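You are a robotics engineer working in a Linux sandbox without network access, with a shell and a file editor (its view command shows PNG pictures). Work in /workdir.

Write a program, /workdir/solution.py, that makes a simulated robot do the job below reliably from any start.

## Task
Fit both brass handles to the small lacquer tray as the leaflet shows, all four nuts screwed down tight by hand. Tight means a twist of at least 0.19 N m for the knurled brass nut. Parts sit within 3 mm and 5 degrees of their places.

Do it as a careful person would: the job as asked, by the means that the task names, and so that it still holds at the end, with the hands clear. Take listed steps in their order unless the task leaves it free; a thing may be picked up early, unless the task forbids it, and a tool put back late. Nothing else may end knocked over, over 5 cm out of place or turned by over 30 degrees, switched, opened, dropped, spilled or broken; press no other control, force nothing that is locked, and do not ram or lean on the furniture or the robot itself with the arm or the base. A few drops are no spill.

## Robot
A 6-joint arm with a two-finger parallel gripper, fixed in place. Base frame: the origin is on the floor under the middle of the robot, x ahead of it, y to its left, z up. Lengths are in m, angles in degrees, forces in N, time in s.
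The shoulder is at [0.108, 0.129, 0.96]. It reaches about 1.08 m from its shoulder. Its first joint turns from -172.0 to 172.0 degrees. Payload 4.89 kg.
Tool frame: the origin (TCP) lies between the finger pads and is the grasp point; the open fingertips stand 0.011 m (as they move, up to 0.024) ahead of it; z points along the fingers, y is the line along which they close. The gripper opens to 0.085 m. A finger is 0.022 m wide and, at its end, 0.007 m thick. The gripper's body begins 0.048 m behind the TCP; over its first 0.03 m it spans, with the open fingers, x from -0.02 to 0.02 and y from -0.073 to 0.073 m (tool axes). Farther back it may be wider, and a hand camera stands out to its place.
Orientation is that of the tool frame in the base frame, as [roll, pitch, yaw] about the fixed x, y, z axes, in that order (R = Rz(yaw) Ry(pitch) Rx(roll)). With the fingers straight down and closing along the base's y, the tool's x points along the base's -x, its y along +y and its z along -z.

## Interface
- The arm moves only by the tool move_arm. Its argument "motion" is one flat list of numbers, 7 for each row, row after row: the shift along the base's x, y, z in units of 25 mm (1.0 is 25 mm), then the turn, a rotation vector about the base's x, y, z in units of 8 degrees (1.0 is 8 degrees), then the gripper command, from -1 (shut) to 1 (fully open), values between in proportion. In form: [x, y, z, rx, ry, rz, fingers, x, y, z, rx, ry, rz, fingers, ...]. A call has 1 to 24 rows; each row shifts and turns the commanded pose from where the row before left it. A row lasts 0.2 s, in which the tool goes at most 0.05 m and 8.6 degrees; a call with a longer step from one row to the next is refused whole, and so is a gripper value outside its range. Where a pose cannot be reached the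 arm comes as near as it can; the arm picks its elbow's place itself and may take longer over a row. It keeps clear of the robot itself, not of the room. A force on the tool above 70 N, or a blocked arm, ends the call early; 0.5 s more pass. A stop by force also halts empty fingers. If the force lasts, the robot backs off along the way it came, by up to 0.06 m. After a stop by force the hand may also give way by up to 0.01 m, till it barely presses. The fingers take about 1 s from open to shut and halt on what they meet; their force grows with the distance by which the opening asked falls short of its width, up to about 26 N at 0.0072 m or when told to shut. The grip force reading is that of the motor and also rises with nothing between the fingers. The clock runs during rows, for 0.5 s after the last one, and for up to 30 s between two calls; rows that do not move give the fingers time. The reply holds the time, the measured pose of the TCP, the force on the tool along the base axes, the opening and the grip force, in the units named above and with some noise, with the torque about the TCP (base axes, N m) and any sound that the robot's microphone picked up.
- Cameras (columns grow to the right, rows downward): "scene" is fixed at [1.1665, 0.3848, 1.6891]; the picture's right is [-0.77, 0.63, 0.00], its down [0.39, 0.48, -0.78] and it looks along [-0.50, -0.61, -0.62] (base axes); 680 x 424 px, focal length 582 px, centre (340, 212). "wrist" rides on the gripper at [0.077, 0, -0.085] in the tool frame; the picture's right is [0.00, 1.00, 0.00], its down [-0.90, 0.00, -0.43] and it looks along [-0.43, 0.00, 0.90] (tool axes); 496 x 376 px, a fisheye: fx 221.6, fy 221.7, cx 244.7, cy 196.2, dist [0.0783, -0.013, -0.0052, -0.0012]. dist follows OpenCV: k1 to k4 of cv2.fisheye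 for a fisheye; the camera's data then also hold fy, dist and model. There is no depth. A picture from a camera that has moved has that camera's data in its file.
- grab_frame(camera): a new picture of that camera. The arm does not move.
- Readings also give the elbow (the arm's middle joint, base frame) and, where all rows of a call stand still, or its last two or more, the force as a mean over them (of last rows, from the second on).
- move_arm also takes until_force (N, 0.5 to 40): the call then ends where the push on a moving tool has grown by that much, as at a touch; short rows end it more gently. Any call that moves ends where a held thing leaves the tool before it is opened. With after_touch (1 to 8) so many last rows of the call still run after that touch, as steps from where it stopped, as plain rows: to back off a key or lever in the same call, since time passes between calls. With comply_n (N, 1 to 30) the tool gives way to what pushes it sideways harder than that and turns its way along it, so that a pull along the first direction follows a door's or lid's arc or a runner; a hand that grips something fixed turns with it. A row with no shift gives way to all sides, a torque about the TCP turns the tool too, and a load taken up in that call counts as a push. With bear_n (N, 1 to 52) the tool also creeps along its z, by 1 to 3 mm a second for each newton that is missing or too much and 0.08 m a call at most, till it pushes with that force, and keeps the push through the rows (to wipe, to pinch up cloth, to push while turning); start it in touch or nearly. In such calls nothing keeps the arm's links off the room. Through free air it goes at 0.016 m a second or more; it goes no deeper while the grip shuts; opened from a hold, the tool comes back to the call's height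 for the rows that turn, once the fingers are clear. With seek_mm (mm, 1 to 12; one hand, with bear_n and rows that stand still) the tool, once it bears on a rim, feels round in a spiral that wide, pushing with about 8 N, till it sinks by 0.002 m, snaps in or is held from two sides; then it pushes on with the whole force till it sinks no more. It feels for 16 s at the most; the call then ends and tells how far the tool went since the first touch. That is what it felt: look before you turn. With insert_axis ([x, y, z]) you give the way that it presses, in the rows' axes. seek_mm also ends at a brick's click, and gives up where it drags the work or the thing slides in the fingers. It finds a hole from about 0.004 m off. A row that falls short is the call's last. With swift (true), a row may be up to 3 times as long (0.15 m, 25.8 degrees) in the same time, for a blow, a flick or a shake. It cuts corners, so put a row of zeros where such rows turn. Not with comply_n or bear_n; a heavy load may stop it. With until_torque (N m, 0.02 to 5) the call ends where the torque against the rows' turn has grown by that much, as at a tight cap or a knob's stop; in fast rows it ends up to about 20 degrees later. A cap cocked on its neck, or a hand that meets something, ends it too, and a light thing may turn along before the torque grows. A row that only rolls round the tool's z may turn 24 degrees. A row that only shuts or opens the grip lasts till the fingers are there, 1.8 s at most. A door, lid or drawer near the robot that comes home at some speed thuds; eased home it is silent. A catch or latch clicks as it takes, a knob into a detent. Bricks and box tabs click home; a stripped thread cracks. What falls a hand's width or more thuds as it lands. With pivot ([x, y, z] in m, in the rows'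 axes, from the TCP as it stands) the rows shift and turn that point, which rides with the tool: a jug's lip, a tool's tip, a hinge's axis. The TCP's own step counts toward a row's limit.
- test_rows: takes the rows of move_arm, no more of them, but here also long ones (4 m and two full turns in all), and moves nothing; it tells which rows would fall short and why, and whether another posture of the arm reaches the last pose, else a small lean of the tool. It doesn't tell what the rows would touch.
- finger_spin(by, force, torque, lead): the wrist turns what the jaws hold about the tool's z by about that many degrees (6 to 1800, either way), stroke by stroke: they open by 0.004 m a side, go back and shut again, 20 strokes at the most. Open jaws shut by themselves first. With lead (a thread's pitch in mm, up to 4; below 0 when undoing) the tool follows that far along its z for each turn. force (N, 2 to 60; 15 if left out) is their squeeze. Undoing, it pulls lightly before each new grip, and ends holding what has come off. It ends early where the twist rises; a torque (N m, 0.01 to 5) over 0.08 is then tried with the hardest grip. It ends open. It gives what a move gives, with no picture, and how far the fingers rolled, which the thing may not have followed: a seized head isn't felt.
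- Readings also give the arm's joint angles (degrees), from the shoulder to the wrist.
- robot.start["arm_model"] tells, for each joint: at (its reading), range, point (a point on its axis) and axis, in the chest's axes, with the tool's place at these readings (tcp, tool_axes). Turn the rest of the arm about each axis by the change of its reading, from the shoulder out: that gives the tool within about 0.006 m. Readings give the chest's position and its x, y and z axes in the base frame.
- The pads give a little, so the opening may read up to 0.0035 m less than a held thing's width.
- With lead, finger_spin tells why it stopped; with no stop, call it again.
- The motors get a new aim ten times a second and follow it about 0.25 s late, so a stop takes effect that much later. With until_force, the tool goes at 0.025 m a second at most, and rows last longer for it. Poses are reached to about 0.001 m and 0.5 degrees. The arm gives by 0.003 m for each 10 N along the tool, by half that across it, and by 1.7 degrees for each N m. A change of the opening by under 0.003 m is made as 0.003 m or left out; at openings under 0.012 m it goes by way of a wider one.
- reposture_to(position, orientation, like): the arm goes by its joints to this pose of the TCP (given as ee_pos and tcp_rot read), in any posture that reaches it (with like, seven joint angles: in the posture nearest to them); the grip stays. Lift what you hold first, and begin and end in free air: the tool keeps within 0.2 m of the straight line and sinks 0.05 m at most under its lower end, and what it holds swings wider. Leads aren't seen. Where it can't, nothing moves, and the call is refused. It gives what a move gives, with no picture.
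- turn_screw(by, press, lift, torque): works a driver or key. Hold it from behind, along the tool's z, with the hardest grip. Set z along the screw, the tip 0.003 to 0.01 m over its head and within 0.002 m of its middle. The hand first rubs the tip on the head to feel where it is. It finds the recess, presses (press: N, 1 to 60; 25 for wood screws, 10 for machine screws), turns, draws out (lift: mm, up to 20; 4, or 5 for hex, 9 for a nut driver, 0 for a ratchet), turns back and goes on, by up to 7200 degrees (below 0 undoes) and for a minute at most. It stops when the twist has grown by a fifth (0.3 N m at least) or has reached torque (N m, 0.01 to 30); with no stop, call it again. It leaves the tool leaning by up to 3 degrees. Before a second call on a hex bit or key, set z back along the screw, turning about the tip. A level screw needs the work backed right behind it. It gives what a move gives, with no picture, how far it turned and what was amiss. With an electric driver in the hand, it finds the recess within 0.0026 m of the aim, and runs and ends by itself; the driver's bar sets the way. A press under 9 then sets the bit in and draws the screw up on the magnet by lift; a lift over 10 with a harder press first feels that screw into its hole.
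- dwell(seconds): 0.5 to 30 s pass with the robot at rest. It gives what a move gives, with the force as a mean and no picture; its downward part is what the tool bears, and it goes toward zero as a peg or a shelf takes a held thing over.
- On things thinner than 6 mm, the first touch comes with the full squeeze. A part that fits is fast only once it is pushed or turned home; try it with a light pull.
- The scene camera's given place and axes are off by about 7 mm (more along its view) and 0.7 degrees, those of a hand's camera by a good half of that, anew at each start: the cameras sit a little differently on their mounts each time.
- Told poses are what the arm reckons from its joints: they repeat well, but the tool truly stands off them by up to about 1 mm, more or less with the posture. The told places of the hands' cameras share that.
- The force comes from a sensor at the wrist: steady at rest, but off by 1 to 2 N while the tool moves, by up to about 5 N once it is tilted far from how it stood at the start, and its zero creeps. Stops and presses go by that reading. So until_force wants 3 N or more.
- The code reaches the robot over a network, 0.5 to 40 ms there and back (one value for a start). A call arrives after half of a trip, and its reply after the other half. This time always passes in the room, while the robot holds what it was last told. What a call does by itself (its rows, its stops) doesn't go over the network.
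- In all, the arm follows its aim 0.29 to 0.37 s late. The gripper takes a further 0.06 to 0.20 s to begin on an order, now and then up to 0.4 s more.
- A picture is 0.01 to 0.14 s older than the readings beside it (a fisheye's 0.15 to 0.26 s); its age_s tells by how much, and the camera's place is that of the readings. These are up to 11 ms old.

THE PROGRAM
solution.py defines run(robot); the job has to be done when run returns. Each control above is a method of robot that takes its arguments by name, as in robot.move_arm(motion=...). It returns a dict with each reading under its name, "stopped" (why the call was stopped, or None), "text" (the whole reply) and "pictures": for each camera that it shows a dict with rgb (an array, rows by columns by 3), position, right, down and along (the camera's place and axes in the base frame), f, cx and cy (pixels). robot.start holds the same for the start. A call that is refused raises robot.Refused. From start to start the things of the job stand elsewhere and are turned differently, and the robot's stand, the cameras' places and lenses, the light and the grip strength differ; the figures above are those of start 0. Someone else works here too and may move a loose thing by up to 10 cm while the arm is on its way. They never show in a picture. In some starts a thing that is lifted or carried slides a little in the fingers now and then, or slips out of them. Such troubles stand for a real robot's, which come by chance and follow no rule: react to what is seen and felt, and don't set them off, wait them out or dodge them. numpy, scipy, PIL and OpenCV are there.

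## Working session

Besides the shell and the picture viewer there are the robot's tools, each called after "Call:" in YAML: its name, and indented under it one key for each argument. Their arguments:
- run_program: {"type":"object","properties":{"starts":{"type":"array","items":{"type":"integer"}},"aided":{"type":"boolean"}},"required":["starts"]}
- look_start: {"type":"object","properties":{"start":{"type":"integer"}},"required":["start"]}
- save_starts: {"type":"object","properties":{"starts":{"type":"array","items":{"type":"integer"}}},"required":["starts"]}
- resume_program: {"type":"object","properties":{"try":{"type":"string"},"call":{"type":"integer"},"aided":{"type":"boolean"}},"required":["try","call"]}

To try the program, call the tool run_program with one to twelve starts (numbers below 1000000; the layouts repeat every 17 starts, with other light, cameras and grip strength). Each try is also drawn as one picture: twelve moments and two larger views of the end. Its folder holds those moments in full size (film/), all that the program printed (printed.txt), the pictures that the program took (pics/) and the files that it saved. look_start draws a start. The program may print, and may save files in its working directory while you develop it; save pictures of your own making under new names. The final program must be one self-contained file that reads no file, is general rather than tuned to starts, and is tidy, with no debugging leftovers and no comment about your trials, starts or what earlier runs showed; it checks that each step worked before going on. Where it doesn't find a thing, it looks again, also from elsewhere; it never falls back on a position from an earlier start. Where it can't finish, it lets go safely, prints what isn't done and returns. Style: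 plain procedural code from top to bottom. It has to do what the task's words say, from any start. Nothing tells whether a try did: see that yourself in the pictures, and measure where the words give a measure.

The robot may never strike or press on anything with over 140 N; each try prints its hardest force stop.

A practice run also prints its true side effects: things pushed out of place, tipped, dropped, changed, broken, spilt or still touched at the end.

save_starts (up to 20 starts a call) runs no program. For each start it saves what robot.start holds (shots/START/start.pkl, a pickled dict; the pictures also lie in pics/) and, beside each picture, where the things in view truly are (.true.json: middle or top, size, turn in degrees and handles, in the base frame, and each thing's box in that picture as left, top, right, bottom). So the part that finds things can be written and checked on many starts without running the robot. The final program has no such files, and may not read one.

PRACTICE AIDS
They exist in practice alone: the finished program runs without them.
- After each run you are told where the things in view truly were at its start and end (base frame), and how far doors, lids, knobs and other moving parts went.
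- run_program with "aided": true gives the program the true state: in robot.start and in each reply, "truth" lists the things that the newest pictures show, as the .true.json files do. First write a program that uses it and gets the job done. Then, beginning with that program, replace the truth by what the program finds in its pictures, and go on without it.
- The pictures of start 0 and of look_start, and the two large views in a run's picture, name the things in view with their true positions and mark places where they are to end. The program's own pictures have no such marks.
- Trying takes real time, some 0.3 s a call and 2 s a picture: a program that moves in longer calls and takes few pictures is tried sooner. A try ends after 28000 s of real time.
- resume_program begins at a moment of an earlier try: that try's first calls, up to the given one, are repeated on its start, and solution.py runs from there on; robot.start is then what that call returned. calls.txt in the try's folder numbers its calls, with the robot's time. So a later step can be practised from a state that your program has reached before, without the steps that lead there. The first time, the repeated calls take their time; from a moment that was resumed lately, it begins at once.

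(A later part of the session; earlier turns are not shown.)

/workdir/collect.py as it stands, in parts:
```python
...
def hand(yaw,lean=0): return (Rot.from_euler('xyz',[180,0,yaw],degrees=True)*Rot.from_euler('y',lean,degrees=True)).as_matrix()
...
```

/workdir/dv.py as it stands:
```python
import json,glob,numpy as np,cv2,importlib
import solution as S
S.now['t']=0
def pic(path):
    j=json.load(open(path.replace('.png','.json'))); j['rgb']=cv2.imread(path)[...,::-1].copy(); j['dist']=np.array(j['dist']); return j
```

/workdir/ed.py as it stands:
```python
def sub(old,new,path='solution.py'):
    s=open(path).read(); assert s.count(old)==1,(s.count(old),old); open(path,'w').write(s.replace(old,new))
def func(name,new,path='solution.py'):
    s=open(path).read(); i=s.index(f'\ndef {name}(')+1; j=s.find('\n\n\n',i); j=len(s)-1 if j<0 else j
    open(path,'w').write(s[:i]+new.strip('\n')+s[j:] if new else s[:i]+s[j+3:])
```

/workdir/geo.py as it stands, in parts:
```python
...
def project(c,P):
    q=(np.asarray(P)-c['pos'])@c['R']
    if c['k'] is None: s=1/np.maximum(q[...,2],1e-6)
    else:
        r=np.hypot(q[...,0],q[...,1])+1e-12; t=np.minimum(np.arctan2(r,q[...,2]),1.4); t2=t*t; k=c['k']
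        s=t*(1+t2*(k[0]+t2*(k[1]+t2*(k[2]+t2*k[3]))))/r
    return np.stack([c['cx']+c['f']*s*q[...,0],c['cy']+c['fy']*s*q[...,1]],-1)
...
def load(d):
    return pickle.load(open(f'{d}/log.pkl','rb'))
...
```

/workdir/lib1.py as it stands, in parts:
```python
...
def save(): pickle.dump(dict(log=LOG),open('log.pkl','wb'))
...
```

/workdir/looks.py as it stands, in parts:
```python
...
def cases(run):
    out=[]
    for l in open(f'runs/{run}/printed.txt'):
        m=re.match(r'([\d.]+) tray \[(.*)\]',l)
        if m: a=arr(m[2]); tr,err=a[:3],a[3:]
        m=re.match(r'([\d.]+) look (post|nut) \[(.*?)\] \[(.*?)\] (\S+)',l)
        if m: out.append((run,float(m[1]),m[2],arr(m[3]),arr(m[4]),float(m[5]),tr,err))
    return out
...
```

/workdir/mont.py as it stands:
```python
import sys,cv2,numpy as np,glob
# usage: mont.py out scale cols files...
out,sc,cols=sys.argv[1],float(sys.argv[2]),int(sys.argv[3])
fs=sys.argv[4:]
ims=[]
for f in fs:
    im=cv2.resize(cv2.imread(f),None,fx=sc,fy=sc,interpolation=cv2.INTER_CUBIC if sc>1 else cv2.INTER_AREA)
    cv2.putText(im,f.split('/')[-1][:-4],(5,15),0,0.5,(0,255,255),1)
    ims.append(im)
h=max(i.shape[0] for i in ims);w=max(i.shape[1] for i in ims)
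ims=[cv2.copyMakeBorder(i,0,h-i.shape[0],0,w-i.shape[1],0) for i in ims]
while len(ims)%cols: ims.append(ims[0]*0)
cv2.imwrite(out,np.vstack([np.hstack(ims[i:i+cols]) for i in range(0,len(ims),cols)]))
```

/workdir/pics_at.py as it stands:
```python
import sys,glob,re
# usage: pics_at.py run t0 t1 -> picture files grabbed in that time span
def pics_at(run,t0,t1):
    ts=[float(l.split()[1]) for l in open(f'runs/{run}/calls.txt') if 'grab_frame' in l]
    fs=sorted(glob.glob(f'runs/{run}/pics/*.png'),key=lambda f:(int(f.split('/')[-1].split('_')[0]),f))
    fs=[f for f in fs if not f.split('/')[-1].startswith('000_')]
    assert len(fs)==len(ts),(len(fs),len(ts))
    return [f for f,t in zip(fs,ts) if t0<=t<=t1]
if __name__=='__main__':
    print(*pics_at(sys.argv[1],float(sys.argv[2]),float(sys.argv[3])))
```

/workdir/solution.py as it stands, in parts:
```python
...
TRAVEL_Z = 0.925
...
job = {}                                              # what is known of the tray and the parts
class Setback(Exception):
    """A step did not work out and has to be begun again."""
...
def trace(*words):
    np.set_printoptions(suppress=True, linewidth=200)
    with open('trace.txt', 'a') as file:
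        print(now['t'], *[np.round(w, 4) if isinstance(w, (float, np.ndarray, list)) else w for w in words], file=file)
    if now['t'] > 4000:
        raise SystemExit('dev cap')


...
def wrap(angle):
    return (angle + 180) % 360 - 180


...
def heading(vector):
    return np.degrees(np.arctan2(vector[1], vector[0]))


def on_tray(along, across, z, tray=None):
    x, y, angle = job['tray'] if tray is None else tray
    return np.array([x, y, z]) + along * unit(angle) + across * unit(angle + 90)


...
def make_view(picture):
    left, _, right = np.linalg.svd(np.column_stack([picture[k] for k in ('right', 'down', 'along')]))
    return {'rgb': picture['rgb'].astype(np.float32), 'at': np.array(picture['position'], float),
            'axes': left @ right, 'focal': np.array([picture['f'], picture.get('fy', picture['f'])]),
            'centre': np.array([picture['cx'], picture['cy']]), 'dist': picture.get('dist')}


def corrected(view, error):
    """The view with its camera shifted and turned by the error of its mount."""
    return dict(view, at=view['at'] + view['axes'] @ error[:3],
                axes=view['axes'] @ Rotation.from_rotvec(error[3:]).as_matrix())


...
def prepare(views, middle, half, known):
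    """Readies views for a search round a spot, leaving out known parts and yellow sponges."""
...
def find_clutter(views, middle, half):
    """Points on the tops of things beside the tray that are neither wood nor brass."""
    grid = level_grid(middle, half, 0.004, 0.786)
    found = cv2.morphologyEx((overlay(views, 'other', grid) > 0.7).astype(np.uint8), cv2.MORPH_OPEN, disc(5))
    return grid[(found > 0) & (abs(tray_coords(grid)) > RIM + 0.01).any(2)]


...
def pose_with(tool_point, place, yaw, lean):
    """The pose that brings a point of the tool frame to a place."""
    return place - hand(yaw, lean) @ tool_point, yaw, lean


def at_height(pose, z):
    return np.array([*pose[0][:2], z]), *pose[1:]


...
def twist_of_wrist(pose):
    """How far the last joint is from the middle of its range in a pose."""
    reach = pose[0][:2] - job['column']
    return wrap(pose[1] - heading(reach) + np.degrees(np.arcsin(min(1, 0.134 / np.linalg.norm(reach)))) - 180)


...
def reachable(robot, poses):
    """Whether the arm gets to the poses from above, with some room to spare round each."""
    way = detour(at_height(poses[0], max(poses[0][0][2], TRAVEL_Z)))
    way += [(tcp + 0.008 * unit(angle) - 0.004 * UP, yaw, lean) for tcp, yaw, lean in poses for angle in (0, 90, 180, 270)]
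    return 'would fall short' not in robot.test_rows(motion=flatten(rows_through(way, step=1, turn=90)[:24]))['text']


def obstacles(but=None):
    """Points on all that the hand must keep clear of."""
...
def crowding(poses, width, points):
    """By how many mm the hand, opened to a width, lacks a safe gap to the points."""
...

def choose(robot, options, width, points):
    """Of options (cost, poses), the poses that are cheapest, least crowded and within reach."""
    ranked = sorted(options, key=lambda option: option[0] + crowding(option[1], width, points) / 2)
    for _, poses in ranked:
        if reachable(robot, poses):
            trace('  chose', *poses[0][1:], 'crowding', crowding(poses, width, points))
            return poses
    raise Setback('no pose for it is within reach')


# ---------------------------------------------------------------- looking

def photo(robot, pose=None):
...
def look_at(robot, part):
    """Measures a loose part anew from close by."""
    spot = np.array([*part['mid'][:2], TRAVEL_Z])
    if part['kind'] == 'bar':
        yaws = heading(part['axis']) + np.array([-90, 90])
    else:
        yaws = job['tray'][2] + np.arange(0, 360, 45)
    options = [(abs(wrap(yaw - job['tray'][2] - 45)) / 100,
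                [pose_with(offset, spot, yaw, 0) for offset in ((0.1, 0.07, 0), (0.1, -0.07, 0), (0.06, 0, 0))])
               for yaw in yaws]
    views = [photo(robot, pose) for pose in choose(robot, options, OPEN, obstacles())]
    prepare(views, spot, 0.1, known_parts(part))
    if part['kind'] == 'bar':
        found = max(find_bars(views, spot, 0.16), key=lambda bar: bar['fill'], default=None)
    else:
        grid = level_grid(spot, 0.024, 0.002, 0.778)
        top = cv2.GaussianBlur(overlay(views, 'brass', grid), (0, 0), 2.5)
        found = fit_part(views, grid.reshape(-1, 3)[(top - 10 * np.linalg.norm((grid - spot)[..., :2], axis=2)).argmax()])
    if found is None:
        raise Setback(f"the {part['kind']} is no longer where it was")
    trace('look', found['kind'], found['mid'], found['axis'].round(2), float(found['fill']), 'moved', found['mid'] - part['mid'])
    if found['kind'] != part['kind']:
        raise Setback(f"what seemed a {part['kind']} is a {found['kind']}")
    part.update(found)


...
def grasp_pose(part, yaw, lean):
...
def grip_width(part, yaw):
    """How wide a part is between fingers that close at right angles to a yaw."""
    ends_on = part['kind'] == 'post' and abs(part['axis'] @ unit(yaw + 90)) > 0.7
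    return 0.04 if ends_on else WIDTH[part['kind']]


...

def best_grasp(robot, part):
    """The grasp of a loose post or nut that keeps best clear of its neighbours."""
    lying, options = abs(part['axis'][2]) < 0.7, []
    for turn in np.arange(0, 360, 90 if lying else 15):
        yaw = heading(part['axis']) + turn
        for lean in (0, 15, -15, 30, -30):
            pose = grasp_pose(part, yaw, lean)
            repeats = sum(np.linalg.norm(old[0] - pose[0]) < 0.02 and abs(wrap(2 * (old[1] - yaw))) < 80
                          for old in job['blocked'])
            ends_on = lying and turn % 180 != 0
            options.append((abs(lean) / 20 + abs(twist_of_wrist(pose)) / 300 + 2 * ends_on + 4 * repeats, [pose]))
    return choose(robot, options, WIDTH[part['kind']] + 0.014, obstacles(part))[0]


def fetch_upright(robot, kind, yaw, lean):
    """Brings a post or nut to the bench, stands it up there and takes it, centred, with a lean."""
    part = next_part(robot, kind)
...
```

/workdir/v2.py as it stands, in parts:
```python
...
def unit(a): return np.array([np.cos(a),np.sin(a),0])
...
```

```bash
cd /workdir && awk '/STEP the near right nut/,0' runs/025_start26/trace.txt | cut -c1-130 | head -20; echo; awk '/STEP the near left post/,/STEP the left bar/' runs/025_start32/trace.txt | grep -v "found bar"| cut -c1-130 | head -120; python3 - <<'E'
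import pickle,glob
import numpy as np
for k in range(17):
    f=glob.glob(f'shots/{k}/start.pkl')
    if f:
        s=pickle.load(open(f[0],'rb'))
        print(k,np.round(s['arm_model']['point'][:2],3).tolist(), s['chest position'] if 'chest position' in s else [x for x in s if 'chest' in x])
E
```

```text
1440.8 STEP the near right nut
1440.8   chose 91.8691 0 crowding 0.0
1440.8 SETBACK no pose for it is within reach
1444.9   rim 0.0 -0.02 [0.0002 0.0005 0.0038] 56
1480.1 found nut [ 0.8208 -0.5621  0.771 ] [-0.03  0.03  1.  ] 0.7181
1480.1   chose 91.8728 0 crowding 0.0
1480.1 SETBACK no pose for it is within reach
1492.2   rim 0.0 -0.02 [-0.0006 -0.0002  0.0337] 56
1526.6 found nut [ 0.8204 -0.5616  0.7719] [-0.04  0.04  1.  ] 0.7069
1526.6   chose 91.9065 0 crowding 0.0
1526.6 SETBACK no pose for it is within reach
1539.8   rim 0.0 -0.02 [0.0003 0.0002 0.044 ] 56
1574.0 found nut [ 0.8207 -0.5616  0.7715] [-0.05  0.05  1.  ] 0.7191
1574.0   chose 91.9505 0 crowding 0.0
1574.0 SETBACK no pose for it is within reach
1587.8   rim 0.0 -0.02 [-0.0002 -0.0003  0.0124] 56
1622.1 found nut [ 0.8205 -0.562   0.7714] [-0.03  0.05  1.  ] 0.7209
1622.1   chose 91.9629 0 crowding 0.0
1622.1 SETBACK no pose for it is within reach
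1632.8   rim 0.0 -0.02 [-0.0001  0.0002 -0.0246] 56

0.0 STEP the near left post
5.5 spotted [ 0.405 -0.48   0.   ] [  0.3744  -0.4776 358.2755  -0.       0.0011  -0.0065  -0.004   -0.0063  -0.0023] 71
44.4 tray [  0.3727  -0.4786 358.1034  -0.0025   0.0025  -0.0049  -0.0015  -0.0067  -0.0002] 265
64.0 found nut [ 0.7851 -0.3683  0.7791] [0.01 0.   1.  ] 0.7438
64.0 found nut [ 0.7433 -0.6093  0.7717] [ 0.05  0.45 -0.89] 0.7977
64.0 found nut [ 0.7673 -0.452   0.7783] [-0.06 -0.03  1.  ] 0.8951
64.0 found nut [ 0.7674 -0.5099  0.7788] [-0.02 -0.03  1.  ] 0.8646
64.0 found post [ 0.7026 -0.478   0.7885] [0.01 0.   1.  ] 0.6397
64.0 found post [ 0.7084 -0.3293  0.7682] [ 0.09 -1.    0.  ] 0.4667
64.0 found post [ 0.8047 -0.5887  0.7792] [0.   0.02 1.  ] 0.5878
64.0 found post [ 0.7126 -0.5097  0.7882] [ 0.   -0.01  1.  ] 0.6206
64.0   chose 448.1034 0 crowding 0.0
64.0 SETBACK no pose for it is within reach
74.3   rim 0.0 -0.02 [0.     0.     0.0076] 56
109.6 found nut [ 0.785  -0.368   0.7791] [0.   0.01 1.  ] 0.7347
109.6 found nut [ 0.7671 -0.4519  0.7781] [-0.04 -0.01  1.  ] 0.8978
109.6 found nut [ 0.743  -0.6116  0.7746] [ 0.   -0.39  0.92] 0.805
109.6 found nut [ 0.7674 -0.5099  0.7783] [-0.03 -0.03  1.  ] 0.861
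109.6 found post [ 0.7024 -0.4782  0.7885] [ 0.01 -0.01  1.  ] 0.5968
109.6 found post [ 0.7083 -0.3292  0.7683] [-0.11  0.99  0.01] 0.5244
109.6 found post [ 0.8046 -0.5888  0.7792] [0.   0.02 1.  ] 0.6158
109.6 found post [ 0.7125 -0.5099  0.7885] [0. 0. 1.] 0.5896
109.6   chose 448.111 0 crowding 0.0
109.6   chose 403.111 0 crowding 0.0
131.8 look post [ 0.7085 -0.3288  0.7694] [-0.12  0.99  0.  ] 0.6791 moved [0.0001 0.0004 0.0011]
131.8   chose 97.0556 0 crowding 0.0
157.0   grip [-0.0003  0.0002  0.    ] 0.0165 25.5 [-0.3  0.   0.1]
161.7   rim 0.0 -0.02 [-0.     -0.0001  0.0553] 56
161.7   chose 537.9107 0 crowding 0.0
174.9   set [0.0002 0.     0.0004] [-0.3  0.2  0.1]
177.8   chose 403.1663 0 crowding 0.0
185.9 look post [ 0.3438 -0.4768  0.775 ] [ 1.   -0.03 -0.  ] 0.8911 moved [ 0.0008  0.0009 -0.0005]
212.2   grip [0.0001 0.0004 0.0004] 0.0165 25.9 [ 0.8 -0.6  1.2]
214.0   chose 538.1663 50 crowding 0.0
230.6   set [-0.0003  0.0013 -0.0002] [ 1.2 -0.2  0.7]
233.7   chose 403.1663 0 crowding 0.0
242.2 look post [ 0.3414 -0.4755  0.786 ] [0. 0. 1.] 0.809 moved [-0.001   0.0009  0.0001]
247.0   circle [ 0.0002 -0.0004  0.02  ] 0.7385
265.0   grip [ 0.0003 -0.0008 -0.0004] 0.0165 25.4 [0.  0.1 0.2]
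270.1   rim 0.0963 0.08 [ 0.      0.0002 -0.0156] 36
281.7   tap 0 0 False 0.8469 [-0.3  0.4 -0.8]
289.5   seat [ 0.5386 -0.3813  0.8218] [-0.5  0.6  0.1]
294.0 STEP the far left post
294.0   chose 448.1506 0 crowding 0.0
294.0   chose 403.1506 0 crowding 0.0
301.4 look post [ 0.7024 -0.478   0.7891] [ 0.01 -0.01  1.  ] 0.4079 moved [-0.      0.0002  0.0006]
301.4   chose 137.8711 0 crowding 0.0
319.6   grip [ 0.0002 -0.0001  0.0002] 0.018 25.9 [-0.2  0.2  0.6]
323.9   rim 0.0 -0.02 [ 0.     -0.0001  0.0356] 56
323.9   chose 448.1863 0 crowding 0.0
333.9   set [ 0.0002 -0.0003  0.0011] [-0.7 -0.3  0.4]
336.8   chose 403.1863 0 crowding 0.0
342.6 look post [ 0.3421 -0.4779  0.786 ] [0. 0. 1.] 0.8192 moved [-0.0008  0.     -0.0012]
347.3   circle [ 0.0004 -0.0004  0.02  ] 0.7088
362.6   grip [ 0.0001 -0.      0.0004] 0.018 25.8 [ 0.2 -0.2  0. ]
367.9   rim 0.0963 -0.08 [-0.0002 -0.0001 -0.0906] 36
386.8   tap 0 0 False 0.8471 [-0.3  0.1 -0.2]
390.6   seat [ 0.5317 -0.5869  0.8637] [ 0.  -0.1  0.7]
399.5 STEP the far right post
399.5   chose 448.0957 0 crowding 0.0
399.5   chose 403.0957 0 crowding 0.0
406.7 look post [ 0.7123 -0.5102  0.7882] [-0.  0.  1.] 0.5273 moved [-0.0002 -0.0003 -0.0003]
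406.7   chose 136.8147 0 crowding 0.0
424.8   grip [0.0003 0.0001 0.0003] 0.018 26.3 [-0.1 -0.2  0.5]
426.2 SETBACK the post slipped out of the fingers
428.8   rim 0.0 -0.02 [0.     0.     0.1053] 56
465.3 found nut [ 0.7427 -0.6119  0.7747] [-0.05 -0.44  0.9 ] 0.8002
465.3 found nut [ 0.7851 -0.3677  0.7781] [ 0. -0.  1.] 0.7434
465.3 found nut [ 0.7674 -0.4518  0.7778] [ 0.03 -0.04  1.  ] 0.894
465.3 found nut [ 0.7673 -0.5099  0.7785] [-0.03 -0.03  1.  ] 0.8597
465.3 found post [ 0.8044 -0.5886  0.7793] [0.01 0.02 1.  ] 0.5486
465.3 found post [ 0.712  -0.5101  0.7885] [0.01 0.   1.  ] 0.5792
465.3   chose 448.201 0 crowding 0.0
465.3   chose 673.201 0 crowding 0.0
509.2   detour
533.2 look post [ 0.8042 -0.5881  0.7807] [0. 0. 1.] 0.5354 moved [-0.0002  0.0005  0.0014]
533.2   chose 137.1057 -15 crowding 0.0
538.0   detour
561.4   grip [ 0.0006 -0.0001 -0.0004] 0.018 25.8 [0.2 0.5 0.4]
566.4   rim 0.0 -0.02 [ 0.0002 -0.0001 -0.0387] 56
566.4   chose 358.1623 -15 crowding 0.0
578.4   set [-0.0003  0.0006  0.0006] [0.5 0.1 0.5]
581.3   chose 403.1623 0 crowding 0.0
587.2 look post [ 0.341  -0.4763  0.786 ] [0. 0. 1.] 0.7644 moved [-0.0014  0.0009 -0.0006]
591.8   circle [ 0.0003 -0.0003  0.02  ] 0.6789
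607.1   grip [-0.      0.0001  0.0001] 0.018 26.2 [-0.1  0.2  0.7]
612.2   rim -0.0963 -0.08 [-0.0002  0.     -0.0915] 36
626.1   tap 0 0 False 0.8475 [-0.1 -0.2  0.3]
634.0   seat [ 0.2061 -0.5757  0.8206] [-0.3  0.1  0.2]
638.6 STEP the near right post
638.6   chose 448.0708 0 crowding 0.0
638.6   chose 403.0708 0 crowding 0.0
646.4 look post [ 0.7118 -0.5104  0.7883] [0.02 0.01 1.  ] 0.5646 moved [-0.0001 -0.0003 -0.0002]
646.4   chose 125.6061 0 crowding 0.0
671.1   grip [-0.0002  0.0001 -0.    ] 0.018 25.9 [0.3 0.5 0.7]
672.5 SETBACK the post slipped out of the fingers
675.1   rim 0.0 -0.02 [-0.0004  0.0003  0.1095] 56
711.9 found nut [ 0.7674 -0.4519  0.7784] [-0.03 -0.04  1.  ] 0.9102
711.9 found nut [ 0.7853 -0.368   0.7787] [ 0.02 -0.    1.  ] 0.7371
711.9 found nut [ 0.743  -0.6113  0.7749] [-0.07 -0.28  0.96] 0.8094
711.9 found nut [ 0.7675 -0.51    0.7783] [-0.   -0.02  1.  ] 0.8851
711.9 found post [ 0.7046 -0.5132  0.7937] [-0.4  -0.16  0.9 ] 0.7844
711.9   chose 448.1803 0 crowding 0.0
711.9   chose 358.1803 0 crowding 0.0
734.4 look post [ 0.7049 -0.5132  0.7912] [-0.4  -0.17  0.9 ] 0.7048 moved [ 0.0003  0.     -0.0025]
734.4   chose 127.7644 0 crowding 0.0
753.7   grip [0.0016 0.0011 0.0003] 0.0177 25.8 [3.2 3.5 1.2]
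758.0   rim 0.0 -0.02 [0.0006 0.     0.0143] 56
758.0   chose 448.1946 0 crowding 0.0
768.3   set [-0.0001 -0.0011 -0.0052] [-0.5  0.1 -0.3]
771.4   chose 403.1946 0 crowding 0.0
777.2 look post [ 0.3422 -0.4813  0.786 ] [0. 0. 1.] 0.7411 moved [-0.0003 -0.0027  0.0032]
781.8   circle [ 0.0003 -0.0001  0.02  ] 0.7053
804.7   grip [ 0.0002 -0.0003  0.0004] 0.0165 25.5 [-0.6 -0.1  0.3]
810.0   rim -0.0963 0.08 [-0.      0.0001 -0.1263] 36
821.9   tap 0 0 False 0.8464 [-0.8  0.3 -0.2]
829.7   seat [ 0.2136 -0.37    0.8203] [-0.7 -0.1  0.4]
834.3 STEP the left bar
0 [[0.06, 0.0, 0.0], [0.108, 0.129, 0.0]] [-0.0001, 0.0001, 0.9598]
1 [[0.06, 0.0, 0.0], [-0.064, 0.061, 0.0]] [0.0001, -0.0, 0.9601]
2 [[0.06, 0.0, 0.0], [0.197, -0.013, 0.0]] [0.0, 0.0001, 0.96]
3 [[0.06, 0.0, 0.0], [0.19, -0.047, 0.0]] [0.0001, -0.0001, 0.96]
4 [[0.06, 0.0, 0.0], [0.198, -0.007, 0.0]] [-0.0001, 0.0001, 0.96]
5 [[0.06, 0.0, 0.0], [0.126, 0.121, 0.0]] [0.0, -0.0001, 0.9601]
6 [[0.06, 0.0, 0.0], [0.196, 0.023, 0.0]] [0.0001, -0.0001, 0.9601]
7 [[0.06, 0.0, 0.0], [0.196, -0.023, 0.0]] [0.0, -0.0, 0.9601]
8 [[0.06, 0.0, 0.0], [0.191, -0.043, 0.0]] [0.0001, -0.0, 0.9599]
9 [[0.06, 0.0, 0.0], [0.123, 0.123, 0.0]] [0.0001, 0.0, 0.96]
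10 [[0.06, 0.0, 0.0], [0.196, -0.023, 0.0]] [-0.0001, 0.0, 0.96]
11 [[0.06, 0.0, 0.0], [0.164, 0.09, 0.0]] [-0.0001, 0.0001, 0.9599]
12 [[0.06, 0.0, 0.0], [0.192, -0.04, 0.0]] [-0.0001, -0.0001, 0.9599]
13 [[0.06, 0.0, 0.0], [0.158, 0.097, 0.0]] [-0.0001, -0.0001, 0.9598]
14 [[0.06, 0.0, 0.0], [0.144, 0.11, 0.0]] [-0.0, -0.0002, 0.96]
15 [[0.06, 0.0, 0.0], [0.198, 0.008, 0.0]] [-0.0, 0.0, 0.9599]
16 [[0.06, 0.0, 0.0], [0.142, 0.111, 0.0]] [-0.0, 0.0001, 0.9599]
```

```bash
cd /workdir && grep -h stroke runs/025_*/trace.txt | awk '{print $NF}' | sort | uniq -c; for s in 46 48 26 32 18 19 24 30; do grep -m1 "  grip" runs/025_start$s/trace.txt | cut -c1-80; done; grep -B6 -A12 SETBACK runs/025_start30/trace.txt | grep -v "found nut\|chose" | cut -c1-130;  grep -B5 -A1 SETBACK runs/025_start24/trace.txt | cut -c1-130; python3 -c "
import pickle
s=pickle.load(open('/workdir/shots/0/start.pkl','rb'));print(s['arm_model']['range'])"
```

```text
    507 0
105.0   grip [-0.      0.0002  0.0008] 0.0182 26.9 [-0.2  0.3  0.6]
93.9   grip [-0.0002 -0.     -0.0004] 0.0179 26.8 [-0.4  0.1  0.1]
99.5   grip [ 0.0006  0.0001 -0.0001] 0.018 21.4 [ 0.5 -0.8  0.7]
157.0   grip [-0.0003  0.0002  0.    ] 0.0165 25.5 [-0.3  0.   0.1]
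105.5   grip [-0.0001  0.0005 -0.0003] 0.0176 43.9 [ 0.  -0.3 -0.3]
96.2   grip [-0.0002 -0.0004 -0.0005] 0.0177 41.7 [0.3 0.5 0.2]
185.0   grip [-0.0002 -0.0002 -0.    ] 0.018 35.6 [ 0.2 -0.1  0.6]
94.5   grip [ 0.0005  0.0003 -0.0001] 0.0172 25.0 [ 0.2 -0.3  0.7]
537.1 STEP the left bar
547.2 look bar [ 0.4905 -0.4693  0.783 ] [-0.03  1.    0.  ] 1.329 moved [0. 0. 0.]
571.0   grip [0.     0.0001 0.0017] 0.018 24.5 [-0.4  0.7  0.6]
572.4 SETBACK the bar slipped out of the fingers
576.1   rim 0.0 -0.02 [-0.     -0.0004 -0.0554] 56
614.0 found bar [ 0.4908 -0.4691  0.783 ] [0. 1. 0.] 1.3723
614.0 found bar [ 0.4348 -0.4711  0.783 ] [-0.03  1.    0.  ] 1.3138
633.9 look bar [ 0.4348 -0.4711  0.783 ] [-0.03  1.    0.  ] 1.3316 moved [0. 0. 0.]
652.6   grip [-0.0001  0.     -0.0002] 0.018 24.5 [-0.2 -0.1  0.1]
--
1312.6 STEP the far right nut
1319.6 look nut [ 0.6732 -0.4979  0.7712] [-0.04  0.   -1.  ] 0.6239 moved [-0.0008 -0.0005 -0.0003]
1345.2   grip [-0.0001 -0.0001 -0.0001] 0.0257 24.4 [-0.1 -0.1  0.5]
1346.6 SETBACK the nut slipped out of the fingers
1351.2   rim 0.0 -0.02 [0.0004 0.001  0.1028] 56
1413.0 look nut [ 0.6705 -0.438   0.7715] [-0.02 -0.01 -1.  ] 0.6246 moved [-0.0001 -0.0007 -0.0003]
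1432.3   grip [-0.0001 -0.0002  0.0002] 0.0252 25.0 [-0.1 -0.3  0.3]
1437.7   rim 0.0 -0.02 [-0.0002 -0.      0.0064] 56
1448.8   set [ 0.     -0.0005  0.0002] [ 0.2 -0.2 -0.2]
63.6   chose 448.3941 0 crowding 0.0
63.6   chose 673.3941 0 crowding 0.0
75.0 look post [ 0.5548 -0.6251  0.7692] [ 0.24 -0.97  0.06] 0.4592 moved [ 0.0002  0.     -0.0015]
75.0   chose 14.0155 -15 crowding 3.6115
95.4   touched 0.0153 [ 0.7 -0.4  0.1]
95.4 SETBACK something is in the way of the fingers at the post
100.2   rim 0.0 -0.02 [-0.0001 -0.     -0.0387] 55
--
374.1   chose 448.4828 0 crowding 0.0
374.1   chose 673.4828 0 crowding 0.0
383.5 look post [ 0.5549 -0.6253  0.7693] [ 0.25 -0.97  0.07] 0.4443 moved [ 0.0003 -0.0002 -0.0014]
383.5   chose 104.3689 -15 crowding 9.7745
402.9   touched 0.0218 [0.2 0.3 0.1]
402.9 SETBACK something is in the way of the fingers at the post
407.3   rim 0.0 -0.02 [ 0.0003 -0.     -0.0625] 56
[[-170.0, 170.0], [-95.0, 112.0], [0.0, 0.0], [2.0, 164.0], [-66.0, 273.0], [-170.0, 170.0], [-175.0, 175.0]]
```

```bash
cd /workdir && awk '/^374.1/,/STEP the left bar/' runs/025_start24/trace.txt | grep -v "found nut\|found bar" | cut -c1-130 | head -60; python3 mont.py t.png 1 3 $(python3 pics_at.py 025_start24 64 76)
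```

```text
374.1 STEP the far right post
374.1   chose 448.4828 0 crowding 0.0
374.1   chose 673.4828 0 crowding 0.0
383.5 look post [ 0.5549 -0.6253  0.7693] [ 0.25 -0.97  0.07] 0.4443 moved [ 0.0003 -0.0002 -0.0014]
383.5   chose 104.3689 -15 crowding 9.7745
402.9   touched 0.0218 [0.2 0.3 0.1]
402.9 SETBACK something is in the way of the fingers at the post
407.3   rim 0.0 -0.02 [ 0.0003 -0.     -0.0625] 56
443.5 found post [ 0.5546 -0.6253  0.7703] [-0.23  0.97  0.03] 0.5629
443.5 found post [ 0.5655 -0.329   0.7682] [-0.05  1.    0.01] 0.2094
443.5   chose 448.4203 0 crowding 0.0
443.5   chose 403.4203 0 crowding 0.0
465.6 look post [ 0.5658 -0.3293  0.7688] [ 0.09 -1.    0.01] 0.3179 moved [ 0.0002 -0.0003  0.0006]
465.6   chose 95.0134 0 crowding 0.0
486.3   grip [ 0.0001 -0.0002  0.0002] 0.0165 35.7 [ 0.  -0.5  3.2]
491.1   rim 0.0 -0.02 [0.0006 0.0004 0.0212] 56
491.1   chose 358.9281 0 crowding 0.0
504.3   set [ 0.0002 -0.0003 -0.0004] [-0.3 -0.4  0.2]
507.3   chose 403.4415 0 crowding 0.0
512.9 look post [ 0.1661 -0.4839  0.775 ] [-1.    0.02  0.  ] 0.8431 moved [-0.0005  0.0001  0.0001]
536.5   grip [-0.0003  0.0004  0.0005] 0.0165 35.9 [ 0.5 -1.3  0.2]
538.3   chose 538.4415 50 crowding 0.0
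554.9   set [-0.0016 -0.0005 -0.0005] [ 1.3 -1.5  0.4]
557.9   chose 403.4415 0 crowding 0.0
566.2 look post [ 0.1639 -0.4835  0.786 ] [0. 0. 1.] 0.7843 moved [-0.0008  0.0007  0.0004]
570.5   circle [ 0.     -0.0003  0.02  ] 0.5515
593.1   grip [0.0003 0.0008 0.    ] 0.0168 35.5 [-0.2 -0.1  0.7]
598.3   rim -0.1005 -0.08 [-0.0007 -0.0004 -0.241 ] 32
609.7   tap 0 0 False 0.8475 [-0.2  0.3 -0.1]
617.6   seat [ 0.0301 -0.5827  0.8206] [ 0.3 -0.5  0.6]
621.6 STEP the near right post
621.6   chose 538.2005 20 crowding 0.0
621.6   chose 673.2005 0 crowding 0.0
631.0 look post [ 0.555  -0.6252  0.7687] [ 0.24 -0.97  0.03] 0.4532 moved [ 0.0004  0.0001 -0.0017]
631.0   chose 13.9707 0 crowding 4.8955
654.5   touched 0.0045 [-0.1 -0.2  0.7]
657.5   grip [-0.0004 -0.0002  0.0076] 0.0399 35.3 [-0.3 -0.1  0.1]
662.4   rim 0.0 -0.02 [0.0005 0.0001 0.175 ] 56
662.4   chose 448.4014 0 crowding 0.0
673.2   set [ 0.0009 -0.0002 -0.0009] [ 0.3 -0.2  0.1]
676.2   chose 403.3755 0 crowding 0.0
681.9 look post [ 0.167  -0.4845  0.775 ] [-1.    0.03  0.  ] 0.862 moved [-0.0001 -0.0004  0.0001]
705.6   grip [0.     0.     0.0007] 0.0165 35.6 [ 0.8 -1.7  0.4]
707.4   chose 538.3755 50 crowding 0.0
723.7   set [-0.0014 -0.0002  0.0003] [ 1.3 -2.1  0. ]
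726.7   chose 403.3755 0 crowding 0.0
735.0 look post [ 0.1645 -0.4835  0.786 ] [0. 0. 1.] 0.7844 moved [-0.0003  0.0005 -0.0003]
742.5   circle [ 0.0003 -0.0004  0.02  ] 0.8986
758.7   grip [-0.0007 -0.0001 -0.0008] 0.0165 36.2 [ 0.3 -1.  -0.3]
761.9   rim -0.1005 0.08 [-0.0005  0.0003  0.1277] 36
776.6   tap 0 0 False 0.8474 [ 0.2 -1.  -0.7]
785.4   seat [ 0.0358 -0.3774  0.8203] [ 0.3 -1.1  0.6]
790.0 STEP the left bar
```

View /workdir/t.png

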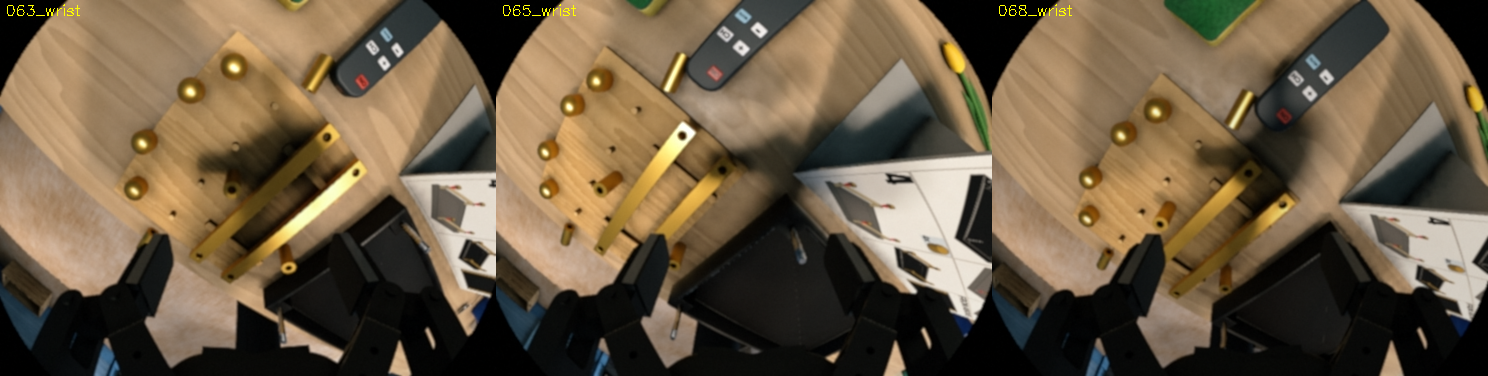

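```bash
cd /workdir && for s in 46 48 26 32 18 19 24 30; do echo == $s; grep -B1 "crowding [1-9]" runs/025_start$s/trace.txt | grep -v "^--" | cut -c1-110; done; cat looks.py | head -50
```

```text
== 46
1166.6 STEP the far right nut
1166.6   chose 91.9767 20 crowding 4.8346
== 48
== 26
== 32
1219.7   chose 448.0323 0 crowding 0.0
1219.7   chose 358.0323 0 crowding 39.0714
== 18
== 19
== 24
75.0 look post [ 0.5548 -0.6251  0.7692] [ 0.24 -0.97  0.06] 0.4592 moved [ 0.0002  0.     -0.0015]
75.0   chose 14.0155 -15 crowding 3.6115
383.5 look post [ 0.5549 -0.6253  0.7693] [ 0.25 -0.97  0.07] 0.4443 moved [ 0.0003 -0.0002 -0.0014]
383.5   chose 104.3689 -15 crowding 9.7745
631.0 look post [ 0.555  -0.6252  0.7687] [ 0.24 -0.97  0.03] 0.4532 moved [ 0.0004  0.0001 -0.0017]
631.0   chose 13.9707 0 crowding 4.8955
== 30
from dv import *
from pics_at import pics_at
import re,sys
np.set_printoptions(suppress=True,linewidth=200,precision=4)
def arr(s): return np.array(s.split(),float)
def cases(run):
    out=[]
    for l in open(f'runs/{run}/printed.txt'):
        m=re.match(r'([\d.]+) tray \[(.*)\]',l)
        if m: a=arr(m[2]); tr,err=a[:3],a[3:]
        m=re.match(r'([\d.]+) look (post|nut) \[(.*?)\] \[(.*?)\] (\S+)',l)
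        if m: out.append((run,float(m[1]),m[2],arr(m[3]),arr(m[4]),float(m[5]),tr,err))
    return out
def replay(c):
    run,t,kind,mid,axis,fill,tr,err=c
    S.job.update({'tray':tr,'first tray':tr,'loose':[],'fitted':[]})
    V=[S.corrected(S.make_view(pic(f)),err) for f in pics_at(run,0,t+.15)[-3:]]
    S.prepare(V,mid,.1,[]); p=S.fit_part(V,mid)
    return V,p
def line(c):
    V,p=replay(c); run,t,kind,mid,axis,fill,tr,err=c
    where='B' if (abs(S.tray_coords(mid))<S.RIM).all() else ' '
    if p is None: return f'{run} {t} {kind} NONE'
    flag='  <<<' if p['kind']!=kind or (abs if kind=='post' else float)(p['axis']@axis)<.9 else ''
    return f"{run} {t:7.1f} {where} {p['kind']:4} {(1000*(p['mid']-mid)).round(1)} {p['axis'].round(2)} was {axis} fill {p['fill']:.2f} ({fill:.2f}){flag}"
if __name__=='__main__':
    from multiprocessing import Pool
    cs=[c for r in sys.argv[2:] for c in cases(r) if sys.argv[1] in (c[2],'all')]
    for l in Pool(2).imap(line,cs): print(l)
```

```bash
cd /workdir && sed -i 's/printed.txt/trace.txt/' looks.py && awk '/^1219.7/,/^1275/' runs/025_start32/trace.txt | cut -c1-130 | head -12; grep -B3 -A3 "1219.7 STEP" runs/025_start32/trace.txt | cut -c1-100
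cat > t7.py <<'E'
from looks import *
import matplotlib
E
cat > t7.py <<'E'
from looks import *
run='025_start24'
c=[c for c in cases(run) if abs(c[1]-75)<1][0]
_,t,kind,mid,axis,fill,tr,err=c
S.job.update({'tray':tr,'first tray':tr,'loose':[],'fitted':[],'blocked':[],'column':np.array([.06,0])})
V=[S.corrected(S.make_view(pic(f)),err) for f in pics_at(run,45,63.7)]
middle=S.on_tray(.365,0,0,tr); half=.33/2+.16
S.prepare(V,middle,half,[])
cl=S.find_clutter(V,middle,half); S.job['clutter']=cl
part={'kind':'post','mid':mid,'axis':axis/np.linalg.norm(axis)}
near=cl[np.linalg.norm((cl-mid)[:,:2],axis=1)<.06]
V2=S.corrected(S.make_view(pic(pics_at(run,64,76)[1])),err)
im=cv2.resize(V2['rgb'].astype(np.uint8),None,fx=5,fy=5,interpolation=cv2.INTER_CUBIC)
for p in S.project(V2,near): cv2.circle(im,(int(p[0]*5+2),int(p[1]*5+2)),2,(0,255,0),-1)
pts=S.obstacles()
for turn in (0,90):
  for lean in (0,15,-15,30,-30):
    pose=S.grasp_pose(part,S.heading(axis)+turn,lean)
    row=[]
    for sh in (-.006,0,.006):
        q=(pose[0]+sh*S.unit(pose[1]),*pose[1:])
        row.append(round(S.crowding([q],S.grip_width(part,pose[1])+.014,pts),1))
    print(round(pose[1]),lean,row)
for turn,col in ((0,(255,0,0)),(90,(0,0,255))):
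    pose=S.grasp_pose(part,S.heading(axis)+turn,0); h=S.grip_width(part,pose[1])/2+.007
    for s in (-1,1):
        q=np.array([[x,s*y,0] for x,y in((-.011,h),(.011,h),(.011,h+.008),(-.011,h+.008))])@S.hand(pose[1],0).T+[*pose[0][:2],.784]
        cv2.polylines(im,[(S.project(V2,q)*5+2).astype(np.int32)],True,col,1)
u=S.project(V2,mid)*5
Image.fromarray(im[max(0,int(u[1])-300):int(u[1])+300,int(u[0])-300:int(u[0])+400]).save('t.png')
E
python3 t7.py
```

```text
1219.7 STEP the far left nut
1219.7   chose 448.0323 0 crowding 0.0
1219.7   chose 358.0323 0 crowding 39.0714
1226.6 look nut [ 0.7419 -0.6135  0.775 ] [-0.   -0.47  0.88] 0.7933 moved [-0.001  -0.0022  0.0001]
1226.6   chose 104.5695 -15 crowding 0.0
1246.3   touched 0.0055 [-0.5  0.7  0. ]
1249.4   grip [ 0.0004 -0.0002  0.0089] 0.0255 25.9 [0.5 0.5 0.3]
1254.0   rim 0.0 -0.02 [-0.0003  0.0002  0.2176] 56
1254.0   chose 358.2499 -15 crowding 0.0
1266.6   set [ 0.0005 -0.001  -0.001 ] [-0.3  0.1  0.4]
1269.5   chose 403.2499 0 crowding 0.0
1275.4 look nut [ 0.3488 -0.4795  0.7775] [0. 0. 1.] 0.8719 moved [ 0.0057 -0.0012 -0.0035]
1197.2   stroke 1320.0 0.3822 [ 3.4 -2.3 -0.2] 0.0252 0
1207.7   stroke 1440.0 0.3793 [-0.3  0.4  0.8] 0.0252 0
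1218.5   stroke 1560.0 0.3395 [ 1.4 -0.1  0.1] 0.0252 0
1219.7 STEP the far left nut
1219.7   chose 448.0323 0 crowding 0.0
1219.7   chose 358.0323 0 crowding 39.0714
1226.6 look nut [ 0.7419 -0.6135  0.775 ] [-0.   -0.47  0.88] 0.7933 moved [-0.001  -0.0022  0.0001]
-76 0 [np.float64(14.4), np.float64(20.4), np.float64(26.4)]
-76 15 [np.float64(6.9), np.float64(9.9), np.float64(9.9)]
-76 -15 [np.float64(28.2), np.float64(28.2), np.float64(28.2)]
-76 30 [np.float64(5.9), np.float64(9.9), np.float64(9.9)]
-76 -30 [np.float64(28.2), np.float64(28.2), np.float64(27.4)]
14 0 [np.float64(7.8), np.float64(3.4), 0.0]
14 15 [np.float64(32.2), np.float64(29.5), np.float64(24.2)]
14 -15 [np.float64(6.7), np.float64(1.9), 0.0]
14 30 [np.float64(43.8), np.float64(43.8), np.float64(43.8)]
14 -30 [np.float64(5.7), np.float64(1.3), 0.0]Traceback (most recent call last):
  File "/workdir/t7.py", line 30, in <module>
    Image.fromarray(im[max(0,int(u[1])-300):int(u[1])+300,int(u[0])-300:int(u[0])+400]).save('t.png')
    ^^^^^
NameError: name 'Image' is not defined
```

View /workdir/t.png

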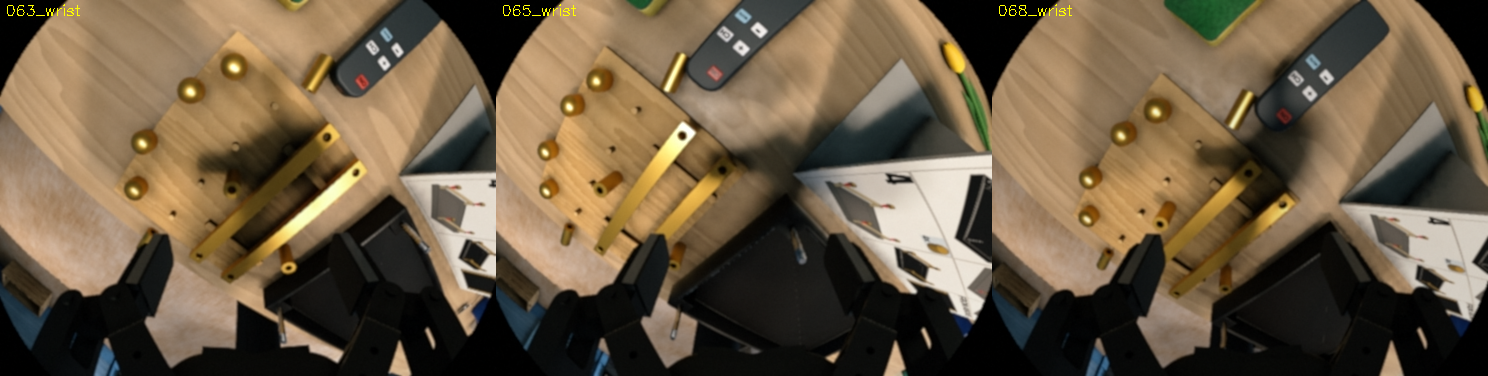

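```bash
cd /workdir && sed -i '1a from PIL import Image' t7.py && python3 t7.py >/dev/null
```

```text
(no output)
```

View /workdir/t.png

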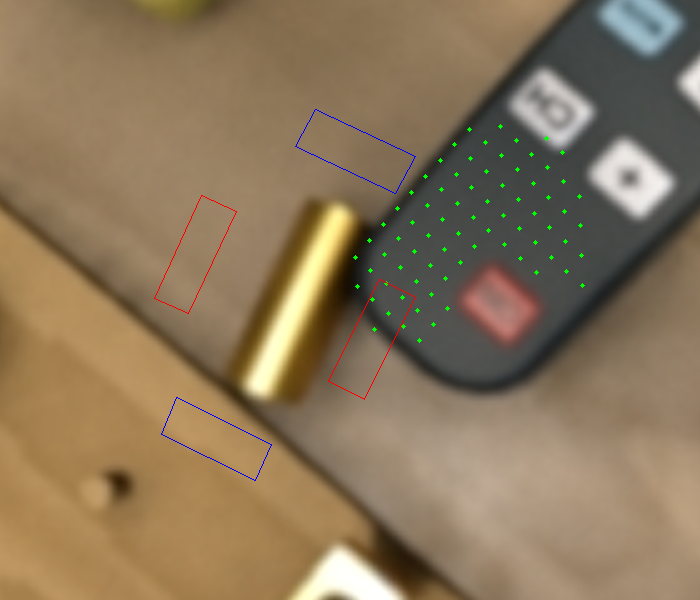

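```bash
cd /workdir && cat ed.py && cat > e1.py <<'E'
from ed import *
func('choose', '''def choose(robot, options, width, points):
    """Of options (cost, poses), the poses that are cheapest, least crowded and within reach."""
    def cost(option):
        lack = crowding(option[1], width, points)
        return option[0] + lack / 2 + 3 * max(0, lack - 6)

    for _, poses in sorted(options, key=cost):
        if reachable(robot, poses):
            trace('  chose', *poses[0][1:], 'crowding', crowding(poses, width, points))
            return poses
    raise Setback('no pose for it is within reach')
''')
sub('''    spot = np.array([*part['mid'][:2], TRAVEL_Z])
    if part['kind'] == 'bar':
        yaws''','''    spot = part['mid']
    if part['kind'] == 'bar':
        yaws''')
sub('''    options = [(abs(wrap(yaw - job['tray'][2] - 45)) / 100,
                [pose_with(offset, spot, yaw, 0) for offset in ((0.1, 0.07, 0), (0.1, -0.07, 0), (0.06, 0, 0))])
               for yaw in yaws]
''','''    offsets = (0.1, 0.07, 0.145), (0.1, -0.07, 0.145), (0.06, 0, 0.145)
    options = [(abs(wrap(yaw - job['tray'][2] - 45)) / 100 + lean / 10,
                [at_height(pose_with(offset, spot, yaw, lean), TRAVEL_Z) for offset in offsets])
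               for yaw in yaws for lean in (0, 15, 30)]
''')
func('best_grasp', '''def best_grasp(robot, part):
    """The grasp of a loose post or nut that keeps best clear of its neighbours."""
    lying, options = abs(part['axis'][2]) < 0.7, []
    for turn in np.arange(0, 360, 90 if lying else 15):
        yaw = heading(part['axis']) + turn
        for lean in (0, 15, -15, 30, -30, 45, -45):
            for shift in (0, -0.005, 0.005) if lying or lean == 0 else (0,):
                tcp = grasp_pose(part, yaw, lean)[0] + shift * unit(yaw)
                repeats = sum(np.exp(-np.linalg.norm(old[0] - tcp) / 0.015) for old in job['blocked']
                              if abs(wrap(2 * (old[1] - yaw))) < 80)
                cost = abs(lean) / 20 + abs(shift) * 150 + 2 * (lying and turn % 180 != 0) + 4 * repeats
                options.append((cost + abs(twist_of_wrist((tcp, yaw, lean))) / 300, [(tcp, yaw, lean)]))
    points = obstacles(part)
    return choose(robot, options, points[np.linalg.norm(points - part['mid'], axis=1) < 0.3],
                  lambda yaw: grip_width(part, yaw) + 0.014)[0]
''')
E
grep -n "choose(" solution.py
```

```text
def sub(old,new,path='solution.py'):
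    s=open(path).read(); assert s.count(old)==1,(s.count(old),old); open(path,'w').write(s.replace(old,new))
def func(name,new,path='solution.py'):
    s=open(path).read(); i=s.index(f'\ndef {name}(')+1; j=s.find('\n\n\n',i); j=len(s)-1 if j<0 else j
    open(path,'w').write(s[:i]+new.strip('\n')+s[j:] if new else s[:i]+s[j+3:])
605:def choose(robot, options, width, points):
728:    views = [photo(robot, pose) for pose in choose(robot, options, OPEN, obstacles())]
840:    return set_down(robot, place, choose(robot, options, held['width'], obstacles())[0][1], lean)
854:    return choose(robot, options, WIDTH[part['kind']] + 0.014, obstacles(part))[0]
899:    poses = choose(robot, options, 0.04, points[np.linalg.norm((points - part['mid'])[:, :2], axis=1) > 0.05])
970:    lean = choose(robot, options, OPEN, [UP * 9])[0][2]
975:    take(robot, bar, choose(robot, options, 0.032, obstacles(bar))[0])
```

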